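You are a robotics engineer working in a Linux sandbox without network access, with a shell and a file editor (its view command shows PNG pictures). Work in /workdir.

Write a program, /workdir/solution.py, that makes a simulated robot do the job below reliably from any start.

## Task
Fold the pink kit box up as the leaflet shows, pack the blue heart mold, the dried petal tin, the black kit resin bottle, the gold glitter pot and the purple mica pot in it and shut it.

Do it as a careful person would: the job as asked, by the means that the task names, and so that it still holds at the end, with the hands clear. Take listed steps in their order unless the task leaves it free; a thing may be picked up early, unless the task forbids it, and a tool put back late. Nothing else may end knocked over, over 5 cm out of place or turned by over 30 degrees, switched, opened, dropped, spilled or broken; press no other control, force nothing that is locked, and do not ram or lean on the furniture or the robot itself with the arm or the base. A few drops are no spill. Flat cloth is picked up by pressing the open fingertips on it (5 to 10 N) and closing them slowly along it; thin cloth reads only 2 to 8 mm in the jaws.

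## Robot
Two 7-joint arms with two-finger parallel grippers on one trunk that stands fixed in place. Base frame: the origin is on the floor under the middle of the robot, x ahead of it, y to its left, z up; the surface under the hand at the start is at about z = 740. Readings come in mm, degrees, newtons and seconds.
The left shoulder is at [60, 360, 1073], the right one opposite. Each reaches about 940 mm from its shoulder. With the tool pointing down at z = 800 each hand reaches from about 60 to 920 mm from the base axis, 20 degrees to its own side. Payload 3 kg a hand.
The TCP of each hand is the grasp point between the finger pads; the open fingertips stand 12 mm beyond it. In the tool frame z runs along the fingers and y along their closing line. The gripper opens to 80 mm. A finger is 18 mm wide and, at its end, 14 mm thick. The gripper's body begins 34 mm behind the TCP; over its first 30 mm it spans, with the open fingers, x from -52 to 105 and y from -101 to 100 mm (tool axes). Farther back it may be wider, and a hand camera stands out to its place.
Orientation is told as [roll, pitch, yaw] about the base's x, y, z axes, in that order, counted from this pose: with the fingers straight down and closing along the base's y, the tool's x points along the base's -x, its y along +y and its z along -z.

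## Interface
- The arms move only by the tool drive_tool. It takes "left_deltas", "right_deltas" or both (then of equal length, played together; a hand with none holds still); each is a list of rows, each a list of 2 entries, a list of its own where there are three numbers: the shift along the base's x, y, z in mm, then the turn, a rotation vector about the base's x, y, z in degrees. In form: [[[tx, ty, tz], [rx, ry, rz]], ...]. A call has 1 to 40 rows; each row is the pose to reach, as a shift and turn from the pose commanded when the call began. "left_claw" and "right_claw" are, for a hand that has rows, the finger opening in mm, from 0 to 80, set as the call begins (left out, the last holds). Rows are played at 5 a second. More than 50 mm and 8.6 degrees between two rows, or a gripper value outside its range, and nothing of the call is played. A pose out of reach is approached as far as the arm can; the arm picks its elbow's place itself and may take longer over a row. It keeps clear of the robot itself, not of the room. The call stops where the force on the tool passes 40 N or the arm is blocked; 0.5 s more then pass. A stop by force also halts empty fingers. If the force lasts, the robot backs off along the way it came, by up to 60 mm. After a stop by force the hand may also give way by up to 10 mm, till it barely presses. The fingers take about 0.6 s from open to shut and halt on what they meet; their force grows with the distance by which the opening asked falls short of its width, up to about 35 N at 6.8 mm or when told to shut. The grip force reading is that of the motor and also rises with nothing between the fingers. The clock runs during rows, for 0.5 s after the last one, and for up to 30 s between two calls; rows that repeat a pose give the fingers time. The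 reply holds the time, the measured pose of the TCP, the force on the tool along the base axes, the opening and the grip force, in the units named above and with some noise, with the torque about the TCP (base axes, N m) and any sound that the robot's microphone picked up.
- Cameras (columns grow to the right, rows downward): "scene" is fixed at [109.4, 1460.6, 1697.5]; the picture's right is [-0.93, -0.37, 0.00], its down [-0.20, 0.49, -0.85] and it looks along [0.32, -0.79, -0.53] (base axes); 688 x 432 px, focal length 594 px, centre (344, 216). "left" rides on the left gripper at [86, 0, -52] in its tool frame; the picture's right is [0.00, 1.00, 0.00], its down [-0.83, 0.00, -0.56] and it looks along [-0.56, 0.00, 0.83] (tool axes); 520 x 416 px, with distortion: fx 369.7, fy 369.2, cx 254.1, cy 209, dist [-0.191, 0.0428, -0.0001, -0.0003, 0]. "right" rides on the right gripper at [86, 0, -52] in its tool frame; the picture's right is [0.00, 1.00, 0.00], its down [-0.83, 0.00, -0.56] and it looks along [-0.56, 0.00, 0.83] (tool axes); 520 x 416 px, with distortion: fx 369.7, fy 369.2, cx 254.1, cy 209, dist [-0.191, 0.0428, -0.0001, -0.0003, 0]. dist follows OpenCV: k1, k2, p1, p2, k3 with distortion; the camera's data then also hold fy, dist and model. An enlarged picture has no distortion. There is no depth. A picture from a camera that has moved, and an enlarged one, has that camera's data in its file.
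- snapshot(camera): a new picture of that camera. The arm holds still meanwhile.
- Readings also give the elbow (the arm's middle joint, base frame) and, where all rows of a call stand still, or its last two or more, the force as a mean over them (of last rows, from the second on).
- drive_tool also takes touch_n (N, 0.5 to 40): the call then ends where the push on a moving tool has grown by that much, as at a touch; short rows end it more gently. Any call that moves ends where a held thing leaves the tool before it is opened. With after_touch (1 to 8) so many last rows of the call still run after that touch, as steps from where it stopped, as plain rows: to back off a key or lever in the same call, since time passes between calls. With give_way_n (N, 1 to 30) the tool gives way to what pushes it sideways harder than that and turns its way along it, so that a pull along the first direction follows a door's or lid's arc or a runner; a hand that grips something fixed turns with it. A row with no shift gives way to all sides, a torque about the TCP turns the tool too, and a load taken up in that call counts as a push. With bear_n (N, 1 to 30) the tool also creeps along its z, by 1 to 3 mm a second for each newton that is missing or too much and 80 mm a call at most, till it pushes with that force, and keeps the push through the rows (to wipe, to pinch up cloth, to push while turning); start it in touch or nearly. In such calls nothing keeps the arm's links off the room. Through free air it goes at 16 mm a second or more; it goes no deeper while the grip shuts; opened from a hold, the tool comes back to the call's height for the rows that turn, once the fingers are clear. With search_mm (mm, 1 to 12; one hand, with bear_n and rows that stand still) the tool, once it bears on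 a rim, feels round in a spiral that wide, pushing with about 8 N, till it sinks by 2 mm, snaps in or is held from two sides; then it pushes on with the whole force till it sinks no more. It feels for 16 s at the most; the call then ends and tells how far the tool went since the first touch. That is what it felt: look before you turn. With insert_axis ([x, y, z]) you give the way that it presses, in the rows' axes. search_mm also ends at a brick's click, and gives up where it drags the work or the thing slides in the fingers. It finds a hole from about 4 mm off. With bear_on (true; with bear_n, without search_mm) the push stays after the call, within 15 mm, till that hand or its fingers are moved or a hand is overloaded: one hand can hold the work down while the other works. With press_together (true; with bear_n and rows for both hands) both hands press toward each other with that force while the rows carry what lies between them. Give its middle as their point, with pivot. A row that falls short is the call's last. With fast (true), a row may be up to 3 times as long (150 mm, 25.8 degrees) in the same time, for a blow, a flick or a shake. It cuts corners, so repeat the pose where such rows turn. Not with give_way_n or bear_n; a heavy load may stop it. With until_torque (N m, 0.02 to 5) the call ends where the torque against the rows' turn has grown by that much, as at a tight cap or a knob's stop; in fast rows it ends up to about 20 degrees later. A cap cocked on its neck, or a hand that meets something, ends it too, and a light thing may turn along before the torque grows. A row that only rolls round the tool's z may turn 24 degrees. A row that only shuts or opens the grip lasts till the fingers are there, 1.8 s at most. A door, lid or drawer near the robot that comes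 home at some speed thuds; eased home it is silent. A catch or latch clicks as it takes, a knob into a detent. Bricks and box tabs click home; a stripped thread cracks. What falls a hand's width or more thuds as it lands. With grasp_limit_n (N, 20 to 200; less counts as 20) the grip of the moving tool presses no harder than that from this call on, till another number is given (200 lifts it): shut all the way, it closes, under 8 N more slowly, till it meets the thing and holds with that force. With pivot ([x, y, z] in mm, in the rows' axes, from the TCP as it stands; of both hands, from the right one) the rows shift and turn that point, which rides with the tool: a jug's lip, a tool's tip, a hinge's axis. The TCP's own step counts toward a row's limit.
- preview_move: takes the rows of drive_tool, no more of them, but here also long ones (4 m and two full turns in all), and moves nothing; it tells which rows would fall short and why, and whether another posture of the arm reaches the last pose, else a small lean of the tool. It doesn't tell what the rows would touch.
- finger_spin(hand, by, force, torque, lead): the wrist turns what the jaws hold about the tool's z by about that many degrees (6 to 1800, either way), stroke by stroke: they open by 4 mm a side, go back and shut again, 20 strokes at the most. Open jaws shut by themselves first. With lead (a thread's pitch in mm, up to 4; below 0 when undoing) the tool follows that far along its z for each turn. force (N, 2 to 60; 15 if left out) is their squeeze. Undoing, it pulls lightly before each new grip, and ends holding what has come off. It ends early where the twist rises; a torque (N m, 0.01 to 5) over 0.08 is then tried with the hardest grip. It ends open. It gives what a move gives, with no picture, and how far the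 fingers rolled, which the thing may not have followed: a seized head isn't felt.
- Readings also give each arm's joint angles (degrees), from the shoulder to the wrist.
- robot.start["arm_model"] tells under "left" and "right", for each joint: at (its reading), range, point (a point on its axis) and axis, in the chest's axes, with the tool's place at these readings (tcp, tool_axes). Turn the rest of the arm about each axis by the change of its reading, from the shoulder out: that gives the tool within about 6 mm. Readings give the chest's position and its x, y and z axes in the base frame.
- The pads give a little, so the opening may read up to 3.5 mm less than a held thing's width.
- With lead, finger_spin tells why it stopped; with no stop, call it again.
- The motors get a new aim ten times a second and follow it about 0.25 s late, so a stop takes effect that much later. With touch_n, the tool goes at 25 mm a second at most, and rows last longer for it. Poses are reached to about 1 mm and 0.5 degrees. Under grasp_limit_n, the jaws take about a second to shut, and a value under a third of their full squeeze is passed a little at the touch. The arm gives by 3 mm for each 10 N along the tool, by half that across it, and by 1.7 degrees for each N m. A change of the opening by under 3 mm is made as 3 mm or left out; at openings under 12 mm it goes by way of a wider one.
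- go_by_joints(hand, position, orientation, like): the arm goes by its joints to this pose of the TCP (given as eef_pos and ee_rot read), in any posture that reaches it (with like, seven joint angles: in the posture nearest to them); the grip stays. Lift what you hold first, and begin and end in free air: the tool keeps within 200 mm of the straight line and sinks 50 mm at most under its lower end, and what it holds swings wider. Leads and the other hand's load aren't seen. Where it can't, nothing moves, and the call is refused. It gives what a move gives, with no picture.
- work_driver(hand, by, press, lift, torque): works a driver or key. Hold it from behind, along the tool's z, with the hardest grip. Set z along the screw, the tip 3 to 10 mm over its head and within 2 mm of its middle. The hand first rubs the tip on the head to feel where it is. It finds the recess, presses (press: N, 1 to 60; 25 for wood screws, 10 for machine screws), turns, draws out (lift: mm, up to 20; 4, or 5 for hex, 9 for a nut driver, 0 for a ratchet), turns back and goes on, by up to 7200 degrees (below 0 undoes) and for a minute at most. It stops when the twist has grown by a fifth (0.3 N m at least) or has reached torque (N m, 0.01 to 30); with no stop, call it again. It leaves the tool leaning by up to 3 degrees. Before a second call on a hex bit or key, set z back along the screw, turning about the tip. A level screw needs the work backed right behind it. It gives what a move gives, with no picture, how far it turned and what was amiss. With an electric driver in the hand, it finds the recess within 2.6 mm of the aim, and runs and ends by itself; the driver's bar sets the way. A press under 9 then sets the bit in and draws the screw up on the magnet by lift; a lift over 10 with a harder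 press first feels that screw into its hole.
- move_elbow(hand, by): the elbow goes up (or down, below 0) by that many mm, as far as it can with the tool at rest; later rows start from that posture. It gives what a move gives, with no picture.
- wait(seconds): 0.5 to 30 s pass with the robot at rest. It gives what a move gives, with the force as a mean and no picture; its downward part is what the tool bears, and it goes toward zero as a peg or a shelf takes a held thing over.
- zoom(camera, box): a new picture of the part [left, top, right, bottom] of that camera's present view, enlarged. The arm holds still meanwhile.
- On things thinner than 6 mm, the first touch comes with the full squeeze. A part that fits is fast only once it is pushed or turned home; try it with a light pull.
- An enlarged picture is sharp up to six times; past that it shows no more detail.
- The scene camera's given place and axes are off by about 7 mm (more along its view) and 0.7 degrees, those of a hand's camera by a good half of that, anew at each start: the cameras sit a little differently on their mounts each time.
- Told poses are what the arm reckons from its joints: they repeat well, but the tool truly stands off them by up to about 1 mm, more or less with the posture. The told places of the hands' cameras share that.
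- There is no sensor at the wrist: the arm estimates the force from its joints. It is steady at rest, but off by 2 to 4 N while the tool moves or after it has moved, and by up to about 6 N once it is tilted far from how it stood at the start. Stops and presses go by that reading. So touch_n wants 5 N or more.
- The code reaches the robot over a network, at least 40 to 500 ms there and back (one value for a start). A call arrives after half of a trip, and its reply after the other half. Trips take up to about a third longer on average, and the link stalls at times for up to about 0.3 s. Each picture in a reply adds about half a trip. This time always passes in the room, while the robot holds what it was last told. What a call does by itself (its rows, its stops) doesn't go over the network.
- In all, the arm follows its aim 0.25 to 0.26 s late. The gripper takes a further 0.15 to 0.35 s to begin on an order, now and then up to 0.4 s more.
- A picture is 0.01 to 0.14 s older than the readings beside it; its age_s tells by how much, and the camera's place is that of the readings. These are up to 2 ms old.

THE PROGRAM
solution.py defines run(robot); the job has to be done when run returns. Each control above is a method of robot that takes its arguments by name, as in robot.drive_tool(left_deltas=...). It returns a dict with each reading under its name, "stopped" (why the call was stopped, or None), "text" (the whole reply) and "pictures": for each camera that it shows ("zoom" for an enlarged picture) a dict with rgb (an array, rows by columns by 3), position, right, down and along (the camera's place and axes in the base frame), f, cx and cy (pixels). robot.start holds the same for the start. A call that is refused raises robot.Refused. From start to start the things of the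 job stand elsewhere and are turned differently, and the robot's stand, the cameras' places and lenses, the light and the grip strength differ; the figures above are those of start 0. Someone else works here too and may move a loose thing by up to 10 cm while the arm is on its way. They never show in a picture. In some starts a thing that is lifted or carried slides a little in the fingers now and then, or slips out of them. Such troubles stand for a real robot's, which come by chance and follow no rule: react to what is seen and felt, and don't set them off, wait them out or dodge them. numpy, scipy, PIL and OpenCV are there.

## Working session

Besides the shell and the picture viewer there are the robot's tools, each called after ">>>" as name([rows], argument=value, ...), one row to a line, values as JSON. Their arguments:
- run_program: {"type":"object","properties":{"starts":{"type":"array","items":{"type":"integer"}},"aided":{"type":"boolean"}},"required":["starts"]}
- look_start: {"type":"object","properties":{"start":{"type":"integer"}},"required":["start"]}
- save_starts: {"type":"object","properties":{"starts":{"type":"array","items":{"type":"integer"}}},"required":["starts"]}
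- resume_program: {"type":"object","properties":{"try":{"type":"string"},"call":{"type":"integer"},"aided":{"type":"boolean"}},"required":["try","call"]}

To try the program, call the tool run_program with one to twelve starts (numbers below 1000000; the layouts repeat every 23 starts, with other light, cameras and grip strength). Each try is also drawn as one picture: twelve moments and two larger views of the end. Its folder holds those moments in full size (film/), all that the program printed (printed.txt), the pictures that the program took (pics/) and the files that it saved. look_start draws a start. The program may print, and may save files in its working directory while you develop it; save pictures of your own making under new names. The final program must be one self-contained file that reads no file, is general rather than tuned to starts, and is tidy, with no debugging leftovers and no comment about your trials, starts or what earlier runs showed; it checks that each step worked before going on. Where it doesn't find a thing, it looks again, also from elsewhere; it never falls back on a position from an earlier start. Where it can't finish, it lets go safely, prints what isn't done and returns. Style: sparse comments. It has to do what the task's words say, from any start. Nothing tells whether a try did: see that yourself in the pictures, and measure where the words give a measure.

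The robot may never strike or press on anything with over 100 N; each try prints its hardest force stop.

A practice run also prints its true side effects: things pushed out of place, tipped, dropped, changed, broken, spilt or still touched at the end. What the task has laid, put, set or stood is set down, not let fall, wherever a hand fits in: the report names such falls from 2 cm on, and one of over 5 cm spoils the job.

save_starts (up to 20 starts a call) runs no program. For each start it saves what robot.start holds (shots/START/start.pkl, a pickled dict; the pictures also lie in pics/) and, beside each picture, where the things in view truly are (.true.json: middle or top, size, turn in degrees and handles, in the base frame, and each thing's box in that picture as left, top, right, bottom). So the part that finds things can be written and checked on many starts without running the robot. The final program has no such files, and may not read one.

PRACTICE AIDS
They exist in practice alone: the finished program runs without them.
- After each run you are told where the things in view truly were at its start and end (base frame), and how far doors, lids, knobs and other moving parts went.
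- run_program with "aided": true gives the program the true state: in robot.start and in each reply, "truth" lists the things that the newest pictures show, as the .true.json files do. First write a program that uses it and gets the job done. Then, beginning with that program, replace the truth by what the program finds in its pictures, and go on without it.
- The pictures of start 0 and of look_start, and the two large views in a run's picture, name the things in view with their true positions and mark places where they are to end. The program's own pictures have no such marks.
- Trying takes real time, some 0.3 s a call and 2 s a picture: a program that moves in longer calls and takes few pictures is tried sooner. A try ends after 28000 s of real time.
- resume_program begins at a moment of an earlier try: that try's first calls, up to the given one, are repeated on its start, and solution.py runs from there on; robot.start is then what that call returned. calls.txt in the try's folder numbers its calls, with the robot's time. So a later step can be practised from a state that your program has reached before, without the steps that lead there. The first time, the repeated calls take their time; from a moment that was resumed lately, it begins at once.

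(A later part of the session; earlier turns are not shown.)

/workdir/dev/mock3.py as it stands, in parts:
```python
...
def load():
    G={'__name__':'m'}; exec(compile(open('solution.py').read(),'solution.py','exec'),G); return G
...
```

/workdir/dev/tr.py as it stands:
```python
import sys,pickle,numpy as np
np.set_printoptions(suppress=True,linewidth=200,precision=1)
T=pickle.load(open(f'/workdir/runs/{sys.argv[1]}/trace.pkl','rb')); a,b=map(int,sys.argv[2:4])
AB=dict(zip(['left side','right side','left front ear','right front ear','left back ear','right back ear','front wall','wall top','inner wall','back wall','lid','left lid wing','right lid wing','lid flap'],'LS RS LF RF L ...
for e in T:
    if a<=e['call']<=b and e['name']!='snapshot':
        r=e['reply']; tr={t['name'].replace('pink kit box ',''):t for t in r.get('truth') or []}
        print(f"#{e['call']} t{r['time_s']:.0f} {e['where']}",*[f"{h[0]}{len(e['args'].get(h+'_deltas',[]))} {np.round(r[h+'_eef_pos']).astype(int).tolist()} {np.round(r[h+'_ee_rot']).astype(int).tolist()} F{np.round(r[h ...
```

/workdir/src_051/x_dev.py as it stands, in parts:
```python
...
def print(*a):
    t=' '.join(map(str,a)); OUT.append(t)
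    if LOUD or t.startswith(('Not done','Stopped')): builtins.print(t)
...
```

View /workdir/runs/052_start32/film.png

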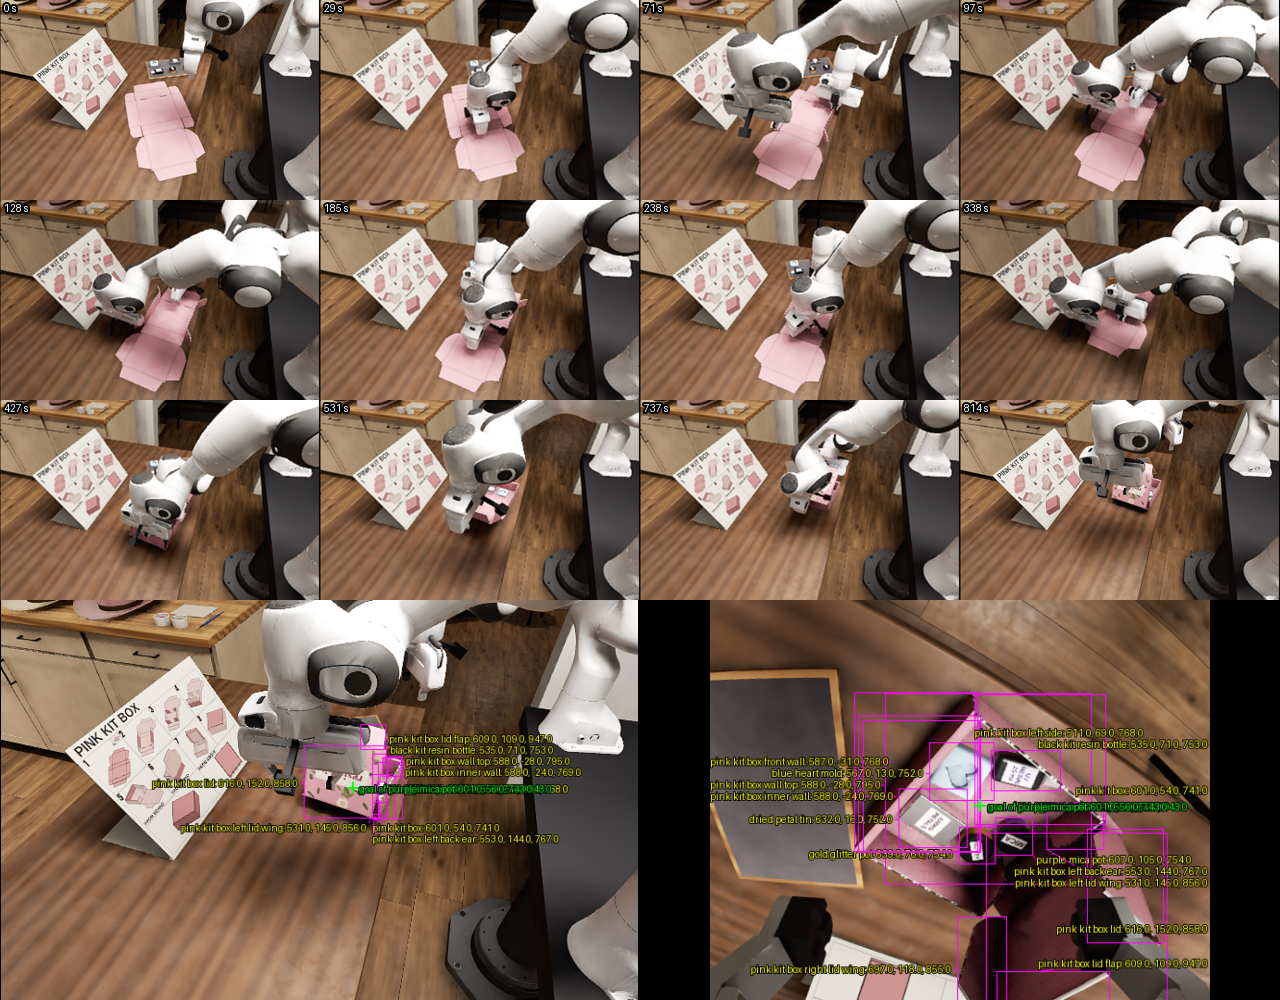

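```bash
cd /workdir; python3 dev/tr.py 052_start24 10 39 LS | grep -v withdraw | cut -c1-170; python3 - <<'EOF'
import pickle,numpy as np
for r,cs in ('052_start24',(14,15,26)),('051_start10',(14,15)),('052_start11',(14,15)):
  T=pickle.load(open(f'/workdir/runs/{r}/trace.pkl','rb'))
  for e in T:
    if e['call'] in cs: print(r,e['call'],e['where'],{k:v for k,v in e['args'].items() if 'deltas' not in k}); print('    ',' | '.join(l for l in e['reply']['text'].split('\n') if not l.startswith(('chest','time')) and 'elbow' not in l and 'joint' not in l)[:900])
EOF
python3 dev/tr.py 052_start26 87 96 FW WT IW | cut -c1-170; python3 dev/tr.py 052_start14 87 96 FW WT IW | cut -c1-170
```

```text
#10 t14 reach:181<raise_side:786 l13 [537, 338, 766] [0, -15, -112] F[1, 2, 0] w0 r13 [654, 157, 764] [15, 0, -22] F[-1, 0, -1] w0 LS=0 
#11 t15 land:210<crease:754 l3 [538, 338, 758] [0, -15, -112] F[1, 2, 1] w0 LS=0 
#12 t18 land:212<crease:754 l9 [538, 338, 754] [0, -15, -112] F[2, 2, 2] w0 LS=0 stopped in row 8 (left hand): the force 
#13 t19 pin:222<crease:755 r7 [654, 156, 758] [15, 0, -22] F[-2, 1, 1] w0 LS=0 stopped in row 5 (right hand): the force
#14 t21 bear:218<pin:223 r6 [655, 157, 756] [15, 0, -22] F[-9, -4, 24] w0 LS=0 
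#15 t22 crease:770<raise_side:788 l16 [547, 335, 755] [0, -15, -112] F[1, 0, 1] w0 LS=0 stopped in row 5 (right hand): the force
#16 t25 let_go:1069<fold_side:1097 r4 [657, 158, 761] [15, 0, -23] F[-1, 1, 4] w23 LS=0 
#21 t38 reach:181<raise_side:786 l13 [539, 331, 766] [0, -15, -113] F[1, 2, -2] w0 r13 [654, 148, 764] [15, 0, -22] F[0, 3, 0] w0 LS=0 
#22 t39 land:210<crease:754 l3 [540, 329, 758] [0, -15, -113] F[2, 2, 0] w0 LS=0 
#23 t41 land:212<crease:754 l9 [540, 330, 754] [0, -15, -113] F[2, 2, 0] w0 LS=0 stopped in row 7 (left hand): the force 
#24 t42 pin:222<crease:755 r7 [655, 149, 758] [15, 0, -22] F[0, 0, 0] w0 LS=0 stopped in row 5 (right hand): the force
#25 t44 bear:218<pin:223 r6 [654, 149, 756] [15, 0, -23] F[-8, -6, 24] w0 LS=0 
#26 t46 crease:770<raise_side:788 l16 [551, 327, 754] [0, -15, -112] F[1, 2, 0] w0 LS=-0 stopped in row 6 (right hand): the force
#27 t48 let_go:1069<fold_side:1097 r4 [657, 151, 762] [15, -1, -23] F[0, -1, 4] w27 LS=0 
#32 t62 reach:181<raise_side:786 l13 [540, 320, 766] [0, -15, -113] F[1, 2, -1] w0 r13 [654, 136, 764] [15, 0, -23] F[-1, 0, -3] w0 LS=0 
#33 t63 land:210<crease:754 l3 [541, 319, 759] [0, -15, -113] F[2, 2, 0] w0 LS=0 
#34 t65 land:212<crease:754 l9 [541, 319, 754] [0, -15, -113] F[2, 2, -1] w0 LS=0 stopped in row 8 (left hand): the force 
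#35 t66 pin:222<crease:755 r7 [654, 136, 758] [15, 0, -23] F[-2, 1, 0] w0 LS=0 stopped in row 4 (right hand): the force
#36 t68 bear:218<pin:223 r6 [654, 137, 756] [15, 0, -23] F[-8, -7, 24] w0 LS=0 
#37 t69 crease:770<raise_side:788 l17 [550, 316, 755] [0, -15, -113] F[0, 0, -1] w0 LS=0 stopped in row 5 (right hand): the force
#38 t71 let_go:1069<fold_side:1097 r4 [657, 138, 761] [15, -1, -24] F[0, 3, 8] w27 LS=0 
052_start24 14 bear:218<pin:223 {'bear_n': 25, 'insert_axis': [0, 0, -1], 'bear_on': True}
     left_eef_pos: [537.8, 337.5, 754.8] | left_ee_rot: [0.1, -15.2, -112.0] | left_wrist_force: [2.1, 1.0, 1.4] | left_mean force: [1.91, 1.06, 1.38] | left_torque: [-0.15, 0.32, -0.02] | left_width: 0.0 | left_gripper_force: 18.6 | right_eef_pos: [654.7, 156.9, 755.8] | right_ee_rot: [15.1, 0.2, -22.4] | right_wrist_force: [-9.2, -3.8, 24.4] | right_mean force: [-7.4, -3.05, 19.03] | right_still pressing with: 25 | right_torque: [-0.51, 0.03, -0.16] | right_width: 0.0 | right_gripper_force: 19.0
052_start24 15 crease:770<raise_side:788 {}
     left_eef_pos: [547.2, 335.0, 755.0] | left_ee_rot: [-0.2, -15.1, -111.7] | left_wrist_force: [0.6, -0.1, 0.6] | left_torque: [0.03, 0.16, -0.07] | left_width: 0.0 | left_gripper_force: 18.5 | right_eef_pos: [656.6, 157.3, 759.1] | right_ee_rot: [15.1, 0.0, -22.7] | right_wrist_force: [0.3, 0.6, 1.6] | right_torque: [-0.2, 0.33, -0.1] | right_width: 2.1 | right_gripper_force: 0.1 | stops so far: 1, the hardest at 40 N | stopped in row 5 (right hand): the force on the tool passed its limit at 40 N (the readings are from after the stop); the commanded pose is now the measured one
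052_start24 26 crease:770<raise_side:788 {}
     left_eef_pos: [550.7, 327.4, 754.3] | left_ee_rot: [-0.4, -14.9, -112.3] | left_wrist_force: [0.9, 2.1, -0.2] | left_torque: [-0.27, 0.21, -0.01] | left_width: 0.0 | left_gripper_force: 18.7 | right_eef_pos: [657.7, 150.2, 760.2] | right_ee_rot: [15.3, -0.6, -22.9] | right_wrist_force: [-1.5, -0.5, 3.2] | right_torque: [-0.12, 0.01, -0.19] | right_width: 6.1 | right_gripper_force: 0.2 | stops so far: 2, the hardest at 40 N | stopped in row 6 (right hand): the force on the tool passed its limit at 40 N (the readings are from after the stop); the commanded pose is now the measured one
051_start10 14 bear:207<pin:212 {'bear_n': 25, 'insert_axis': [0, 0, -1], 'bear_on': True}
     left_eef_pos: [473.2, 276.3, 754.7] | left_ee_rot: [0.1, -15.1, -90.4] | left_wrist_force: [-1.0, -1.2, 1.3] | left_mean force: [-0.94, -1.24, 1.23] | left_torque: [0.24, -0.14, 0.1] | left_width: 0.0 | left_gripper_force: 12.4 | right_eef_pos: [650.0, 152.4, 755.6] | right_ee_rot: [14.9, -0.3, 0.0] | right_wrist_force: [-7.5, -5.5, 25.3] | right_mean force: [-5.45, -4.18, 19.37] | right_still pressing with: 25 | right_torque: [-0.15, 0.1, 0.04] | right_width: 0.0 | right_gripper_force: 16.2
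051_start10 15 crease:744<raise_side:762 {}
     left_eef_pos: [482.0, 276.8, 755.0] | left_ee_rot: [-0.2, -15.1, -90.2] | left_wrist_force: [-1.6, 0.7, 0.0] | left_torque: [0.05, -0.15, 0.09] | left_width: 0.0 | left_gripper_force: 12.8 | right_eef_pos: [651.5, 154.2, 759.8] | right_ee_rot: [14.9, -0.6, -0.2] | right_wrist_force: [-2.3, -5.2, 13.9] | right_torque: [-0.38, -0.08, -0.02] | right_width: 8.5 | right_gripper_force: 0.9 | stops so far: 1, the hardest at 40 N | stopped in row 5 (right hand): the force on the tool passed its limit at 40 N (the readings are from after the stop); the commanded pose is now the measured one
052_start11 14 bear:218<pin:223 {'bear_n': 25, 'insert_axis': [0, 0, -1], 'bear_on': True}
     left_eef_pos: [635.2, 282.2, 755.5] | left_ee_rot: [-14.7, -0.1, 12.2] | left_wrist_force: [-9.5, -1.3, 24.6] | left_mean force: [-8.23, -1.28, 20.5] | left_still pressing with: 25 | left_torque: [0.5, 0.18, 0.13] | left_width: 0.0 | left_gripper_force: 32.4 | right_eef_pos: [488.4, 123.5, 754.6] | right_ee_rot: [0.2, -14.8, 101.9] | right_wrist_force: [-1.3, 0.8, -1.0] | right_mean force: [-1.24, 0.86, -1.02] | right_torque: [0.01, -0.11, -0.08] | right_width: 0.0 | right_gripper_force: 32.4
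052_start11 15 crease:770<raise_side:788 {}
     left_eef_pos: [639.8, 284.5, 755.4] | left_ee_rot: [-14.7, -0.9, 12.5] | left_wrist_force: [2.4, 0.6, 23.3] | left_still pressing with: 25 | left_torque: [0.35, -0.04, 0.07] | left_width: 0.0 | left_gripper_force: 32.9 | right_eef_pos: [510.9, 127.2, 779.7] | right_ee_rot: [0.7, -14.7, 101.7] | right_wrist_force: [-10.4, -8.1, -1.8] | right_torque: [0.23, -0.01, -0.17] | right_width: 0.0 | right_gripper_force: 31.8
#87 t250 reach:181<reach_front:820 l13 [577, 283, 766] [-14, -5, -33] F[1, 1, 2] w0 r13 [602, 4, 765] [0, 0, -3] F[-1, 1, -1] w0 IW=-0 WT=0 FW=0 
#88 t252 land:210<crease_inner_wall:832 r4 [602, 6, 756] [0, 0, -3] F[0, 1, 1] w0 IW=-0 WT=0 FW=0 
#89 t254 land:212<crease_inner_wall:832 r9 [601, 6, 753] [0, 0, -3] F[0, 0, 0] w0 IW=-0 WT=0 FW=0 stopped in row 7 (right hand): the force
#90 t256 pin:222<crease_inner_wall:833 l7 [577, 283, 758] [-14, -5, -33] F[1, 1, 4] w0 IW=-0 WT=0 FW=0 stopped in row 5 (left hand): the force 
#91 t259 bear:218<pin:223 l6 [578, 283, 755] [-13, -5, -33] F[-6, 1, 25] w0 IW=-0 WT=0 FW=0 
#92 t267 crease_inner_wall:835<fold_up:1109 r35 [607, 59, 806] [0, -1, -3] F[-1, -6, 14] w0 IW=54 WT=28 FW=-0 
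#93 t271 crease_inner_wall:836<fold_up:1109 r17 [607, 106, 778] [15, 0, -3] F[-2, -1, 2] w0 IW=121 FW=6 WT=32 
#94 t273 crease_inner_wall:837<fold_up:1109 r7 [604, 57, 820] [10, 0, -3] F[-1, 1, 1] w0 IW=63 WT=14 FW=1 
#95 t275 lift:187<withdraw:192 l4 [577, 283, 856] [-14, -5, -33] F[2, 0, 1] w0 r4 [605, 57, 865] [10, 0, -3] F[-1, 0, -1] w0 IW=63 WT=14 FW=1 
#96 t278 withdraw:194<track:648 l11 [614, 381, 954] [0, 0, -85] F[0, 1, 0] w80 r11 [511, 53, 953] [0, 0, 30] F[0, 0, -1] w80 IW=63 WT=14 FW=1 
#87 t226 reach:181<reach_front:820 l13 [576, 280, 765] [-14, -4, -34] F[0, -2, -1] w0 r13 [598, 1, 765] [0, 0, -4] F[-2, -1, 3] w0 IW=-0 WT=0 FW=0 
#88 t228 land:210<crease_inner_wall:832 r4 [597, 3, 756] [0, 0, -4] F[-1, -2, 2] w0 IW=-0 WT=0 FW=0 
#89 t230 land:212<crease_inner_wall:832 r9 [597, 2, 752] [0, 0, -4] F[-2, 0, 2] w0 IW=-0 WT=0 FW=0 stopped in row 6 (right hand): the force
#90 t231 pin:222<crease_inner_wall:833 l7 [577, 280, 758] [-14, -4, -34] F[0, -1, 1] w0 IW=-0 WT=0 FW=0 stopped in row 5 (left hand): the force 
#91 t233 bear:218<pin:223 l6 [576, 280, 756] [-13, -5, -34] F[-7, -3, 24] w0 IW=-0 WT=0 FW=0 
#92 t241 crease_inner_wall:835<fold_up:1109 r35 [602, 56, 799] [0, 0, -4] F[0, -6, 4] w0 IW=14 WT=66 FW=-0 
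#93 t245 crease_inner_wall:836<fold_up:1109 r17 [604, 103, 779] [15, 0, -4] F[1, -5, 5] w0 IW=12 FW=2 WT=134 
#94 t247 crease_inner_wall:837<fold_up:1109 r7 [601, 55, 820] [10, 0, -4] F[0, -1, 0] w0 IW=3 WT=70 FW=1 
#95 t249 lift:187<withdraw:192 l4 [576, 280, 856] [-14, -4, -34] F[-1, -1, -2] w0 r4 [601, 55, 865] [10, 0, -4] F[0, -2, 0] w0 IW=3 WT=69 FW=1 
#96 t251 withdraw:194<track:648 l11 [613, 378, 953] [0, 0, -85] F[0, -1, 0] w80 r11 [510, 50, 954] [0, 0, 30] F[0, -3, 2] w80 IW=3 WT=69 FW=1 
```

```bash
cd /workdir; ls; ls src; wc -l src/*.py
```

```text
__pycache__
dev
mk.sh
mont.py
out.txt
pics
runs
shots
solution.py
src
src_051
start0
t1.py
t10.py
t11.py
t12.py
t13.py
t14.py
t15.py
t2.py
t3.py
t4.py
t5.py
t6.py
t7.py
t8.py
t9.py
a_arms.py
b_model.py
c_eyes.py
c_goods.py
c_truth.py
d_job.py
x_dev.py
y_exp.py
  223 src/a_arms.py
  252 src/b_model.py
  158 src/c_eyes.py
   97 src/c_goods.py
   24 src/c_truth.py
  425 src/d_job.py
   93 src/x_dev.py
   13 src/y_exp.py
 1285 total
```

```bash
cd /workdir/src; cat a_arms.py
```

```text
"""Folds the pink kit box, packs the five kit goods in it and shuts it.

Lengths are in mm and angles in degrees. The box frame has its origin under the middle of the
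box's floor, y toward the lid and z up.
"""
import re
from collections import namedtuple
from contextlib import suppress
from functools import partial

import cv2
import numpy as np
from scipy.spatial.transform import Rotation

HANDS = ('left', 'right')
OTHER = {'left': 'right', 'right': 'left'}
SIGN = {'left': 1, 'right': -1}
X, Y, Z = np.eye(3)
TOOL_DOWN = np.diag([-1.0, 1.0, -1.0])
TABLE = 740.0
TIP = 12.0  # from the TCP to the fingertips
FINGER = 13.3  # thickness of a fingertip


class Jam(Exception):
    """A move ended at the force limit, was blocked or was refused."""


class GiveUp(Exception):
    """A step failed in all its attempts."""


def vec(*values):
    return np.array(values, float)


def unit(v):
    return v / np.linalg.norm(v, axis=-1, keepdims=True)


def cos(angle):
    return np.cos(np.radians(angle))


def sin(angle):
    return np.sin(np.radians(angle))


def wrap(angle, period=360):
    return (angle + period / 2) % period - period / 2


def turn(axis, angle):
    x, y, z = axis
    k = np.array([[0, -z, y], [z, 0, -x], [-y, x, 0]], float)
    return np.eye(3) + sin(angle) * k + (1 - cos(angle)) * k @ k


def to_rotvec(matrix):
    return Rotation.from_matrix(matrix).as_rotvec(degrees=True)


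def from_rotvec(rotvec):
    return Rotation.from_rotvec(rotvec, degrees=True).as_matrix()


def moved(pose, shift):
    return pose[0] + shift, pose[1]


def at_least(pose, height):
    return moved(pose, Z * max(0, height - pose[0][2]))


class Frame:
    """A level frame: that of the box, or of a thing to be grasped."""

    def __init__(self, origin, yaw):
        self.origin, self.yaw, self.axes = np.array(origin, float), yaw, turn(Z, yaw)

    def point(self, x, y, z=0):
        return self.origin + self.axes @ vec(x, y, z)

    def local(self, point):
        return (point - self.origin) @ self.axes

    def pose(self, x, y, z, yaw=0, lean_x=0, lean_y=0, aside=0):
        """Tool pose that puts the fingertips' middle, or the point `aside` of it along the closing
        line, at x, y, z. The hand leans toward +x and +y by the given angles."""
        axes = self.axes @ turn(Y, lean_x) @ turn(X, -lean_y) @ turn(Z, yaw) @ TOOL_DOWN
        return self.point(x, y, z) - TIP * axes[:, 2] - aside * axes[:, 1], axes


class Arms:
    """Moves the hands through absolute poses (position, axes)."""

    def __init__(self, robot):
        self.robot, self.last, self.clicks, self.aim = robot, robot.start, 0, {}
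        self.sync(*HANDS)

    def pose(self, hand):
        tilt = Rotation.from_euler('xyz', self.last[hand + '_ee_rot'], degrees=True).as_matrix()
        return vec(*self.last[hand + '_eef_pos']), tilt @ TOOL_DOWN

    def force(self, hand):
        return vec(*self.last[hand + '_wrist_force'])

    def width(self, hand):
        return self.last[hand + '_width']

    def sync(self, *hands):
        for hand in hands:
            self.aim[hand] = self.pose(hand)

    def rows(self, paths, step, swing):
        """Cuts the paths into rows; the hands pass their n-th poses together."""
        length = max(map(len, paths.values()))
        paths = {h: [self.aim[h], *p] + p[-1:] * (length - len(p)) for h, p in paths.items()}
        rows = {h: [] for h in paths}
        for i in range(length):
            legs = {h: (p[i + 1][0] - p[i][0], to_rotvec(p[i + 1][1] @ p[i][1].T)) for h, p in paths.items()}
            size = max(max(np.linalg.norm(s) / step, np.linalg.norm(r) / swing) for s, r in legs.values())
            count = max(1, int(np.ceil(size - 1e-6)))
            for hand, (shift, rotvec) in legs.items():
                position, axes = paths[hand][i]
                rows[hand] += [(position + shift * f, from_rotvec(rotvec * f) @ axes)
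                               for f in np.arange(1, count + 1) / count]
        return rows

    def drive(self, rows, claws, options):
        request = dict(options, **{hand + '_claw': float(width) for hand, width in claws.items()})
        for hand, poses in rows.items():
            position, axes = self.aim[hand]
            request[hand + '_deltas'] = [[(p - position).tolist(), to_rotvec(a @ axes.T).tolist()] for p, a in poses]
        try:
            self.last = self.robot.drive_tool(**request)
        except self.robot.Refused as refusal:
            raise Jam(str(refusal))
        self.clicks += sum(line.count('click') for line in self.last['text'].splitlines() if 'heard' in line)
        self.aim.update({hand: poses[-1] for hand, poses in rows.items()})
        return self.last['stopped']

    def go(self, paths=None, claws=None, step=30, swing=7, hold=1, carrying=False, **options):
        """Plays a pose or a list of poses for each hand. Returns why it stopped early, or None."""
        claws = claws or {}
        paths = {h: p if isinstance(p, list) else [p] for h, p in (paths or {}).items()}
        paths.update({h: [self.aim[h]] for h in claws if h not in paths})
        rows = {h: r + r[-1:] * hold for h, r in self.rows(paths, step, swing).items()}
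        done, resumed = 0, 0
        while done < len(next(iter(rows.values()))):
            stop = self.drive({h: r[done:done + 40] for h, r in rows.items()}, claws, options)
            short = any(np.linalg.norm(self.pose(h)[0] - self.aim[h][0]) > 14 for h in rows)
            if stop or short or 'bear_n' in options:
                self.sync(*rows)
            if not stop:
                done += 40
            elif 'held thing left' in stop:
                # Card that passes between open fingers also counts as leaving them.
                resumed += 1
                if carrying or resumed > 8:
                    return stop
                row = re.search(r'row (\d+)', self.last['text'])
                done += max(0, int(row.group(1)) - 2) if row else 0
            elif 'as much as was asked' in stop:
                return stop
            else:
                self.sync(*HANDS)
                raise Jam(stop)
        return None

    def grip(self, hand, width, **options):
        self.go(claws={hand: width}, hold=3, **options)
        return self.width(hand)

    def reach(self, targets, claws=None, height=TABLE + 125):
        """Brings the hands over their targets and down on them, each from its own side."""
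        paths = {}
        for hand, target in targets.items():
            wide = moved(target, Y * 25 * SIGN[hand])
            paths[hand] = [at_least(self.aim[hand], height), at_least(wide, height), moved(target, Z * 25), target]
        self.go(paths, claws, step=45, swing=8, hold=2)
        self.sync(*targets)

    def lift(self, *hands, height=TABLE + 125):
        """Draws the hands straight up."""
        if any(self.aim[hand][0][2] < height - 5 for hand in hands):
            self.go({hand: at_least(self.aim[hand], height) for hand in hands}, hold=0)
            self.sync(*hands)

    def withdraw(self, targets):
        """Lifts the hands off the work, opens them and brings them to poses in free air."""
        self.lift(*targets)
        paths = {h: [at_least(moved(self.aim[h], Y * 25 * SIGN[h]), TABLE + 170), pose] for h, pose in targets.items()}
        self.go(paths, dict.fromkeys(targets, 80), step=45, swing=8, hold=2)
        for hand in targets:
            self.untwist(hand)
        self.sync(*targets)

    def untwist(self, hand):
        """Over many moves the first and third joints wind up against each other; this unwinds them."""
        joints = list(self.last[hand + '_joint angles'])
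        if abs(joints[2]) > 55:
            joints[0], joints[2], joints[4] = joints[0] + joints[2], 0, 0
            with suppress(self.robot.Refused):
                self.last = self.robot.go_by_joints(hand=hand, position=self.last[hand + '_eef_pos'],
                                                    orientation=self.last[hand + '_ee_rot'], like=joints)

    def land(self, hand, pose):
        """Feels for the table at a pose that should just touch it; returns how much higher it is."""
        self.go({hand: moved(pose, Z * 4)}, step=4)
        try:
            self.go({hand: moved(pose, Z * -5)}, step=1, hold=0, touch_n=5)
        except Jam:
            pass
        return self.pose(hand)[0][2] - pose[0][2] + 0.2

    def bear(self, hand, force, **options):
        self.go({hand: self.aim[hand]}, hold=5, bear_n=force, insert_axis=[0, 0, -1], **options)

    def pin(self, hand, force=24):
        """Sets the fingertips down on the card and leaves them pressing on it."""
        self.go({hand: moved(self.aim[hand], Z * -20)}, step=3, hold=0, touch_n=6)
        self.bear(hand, force, bear_on=True)
```

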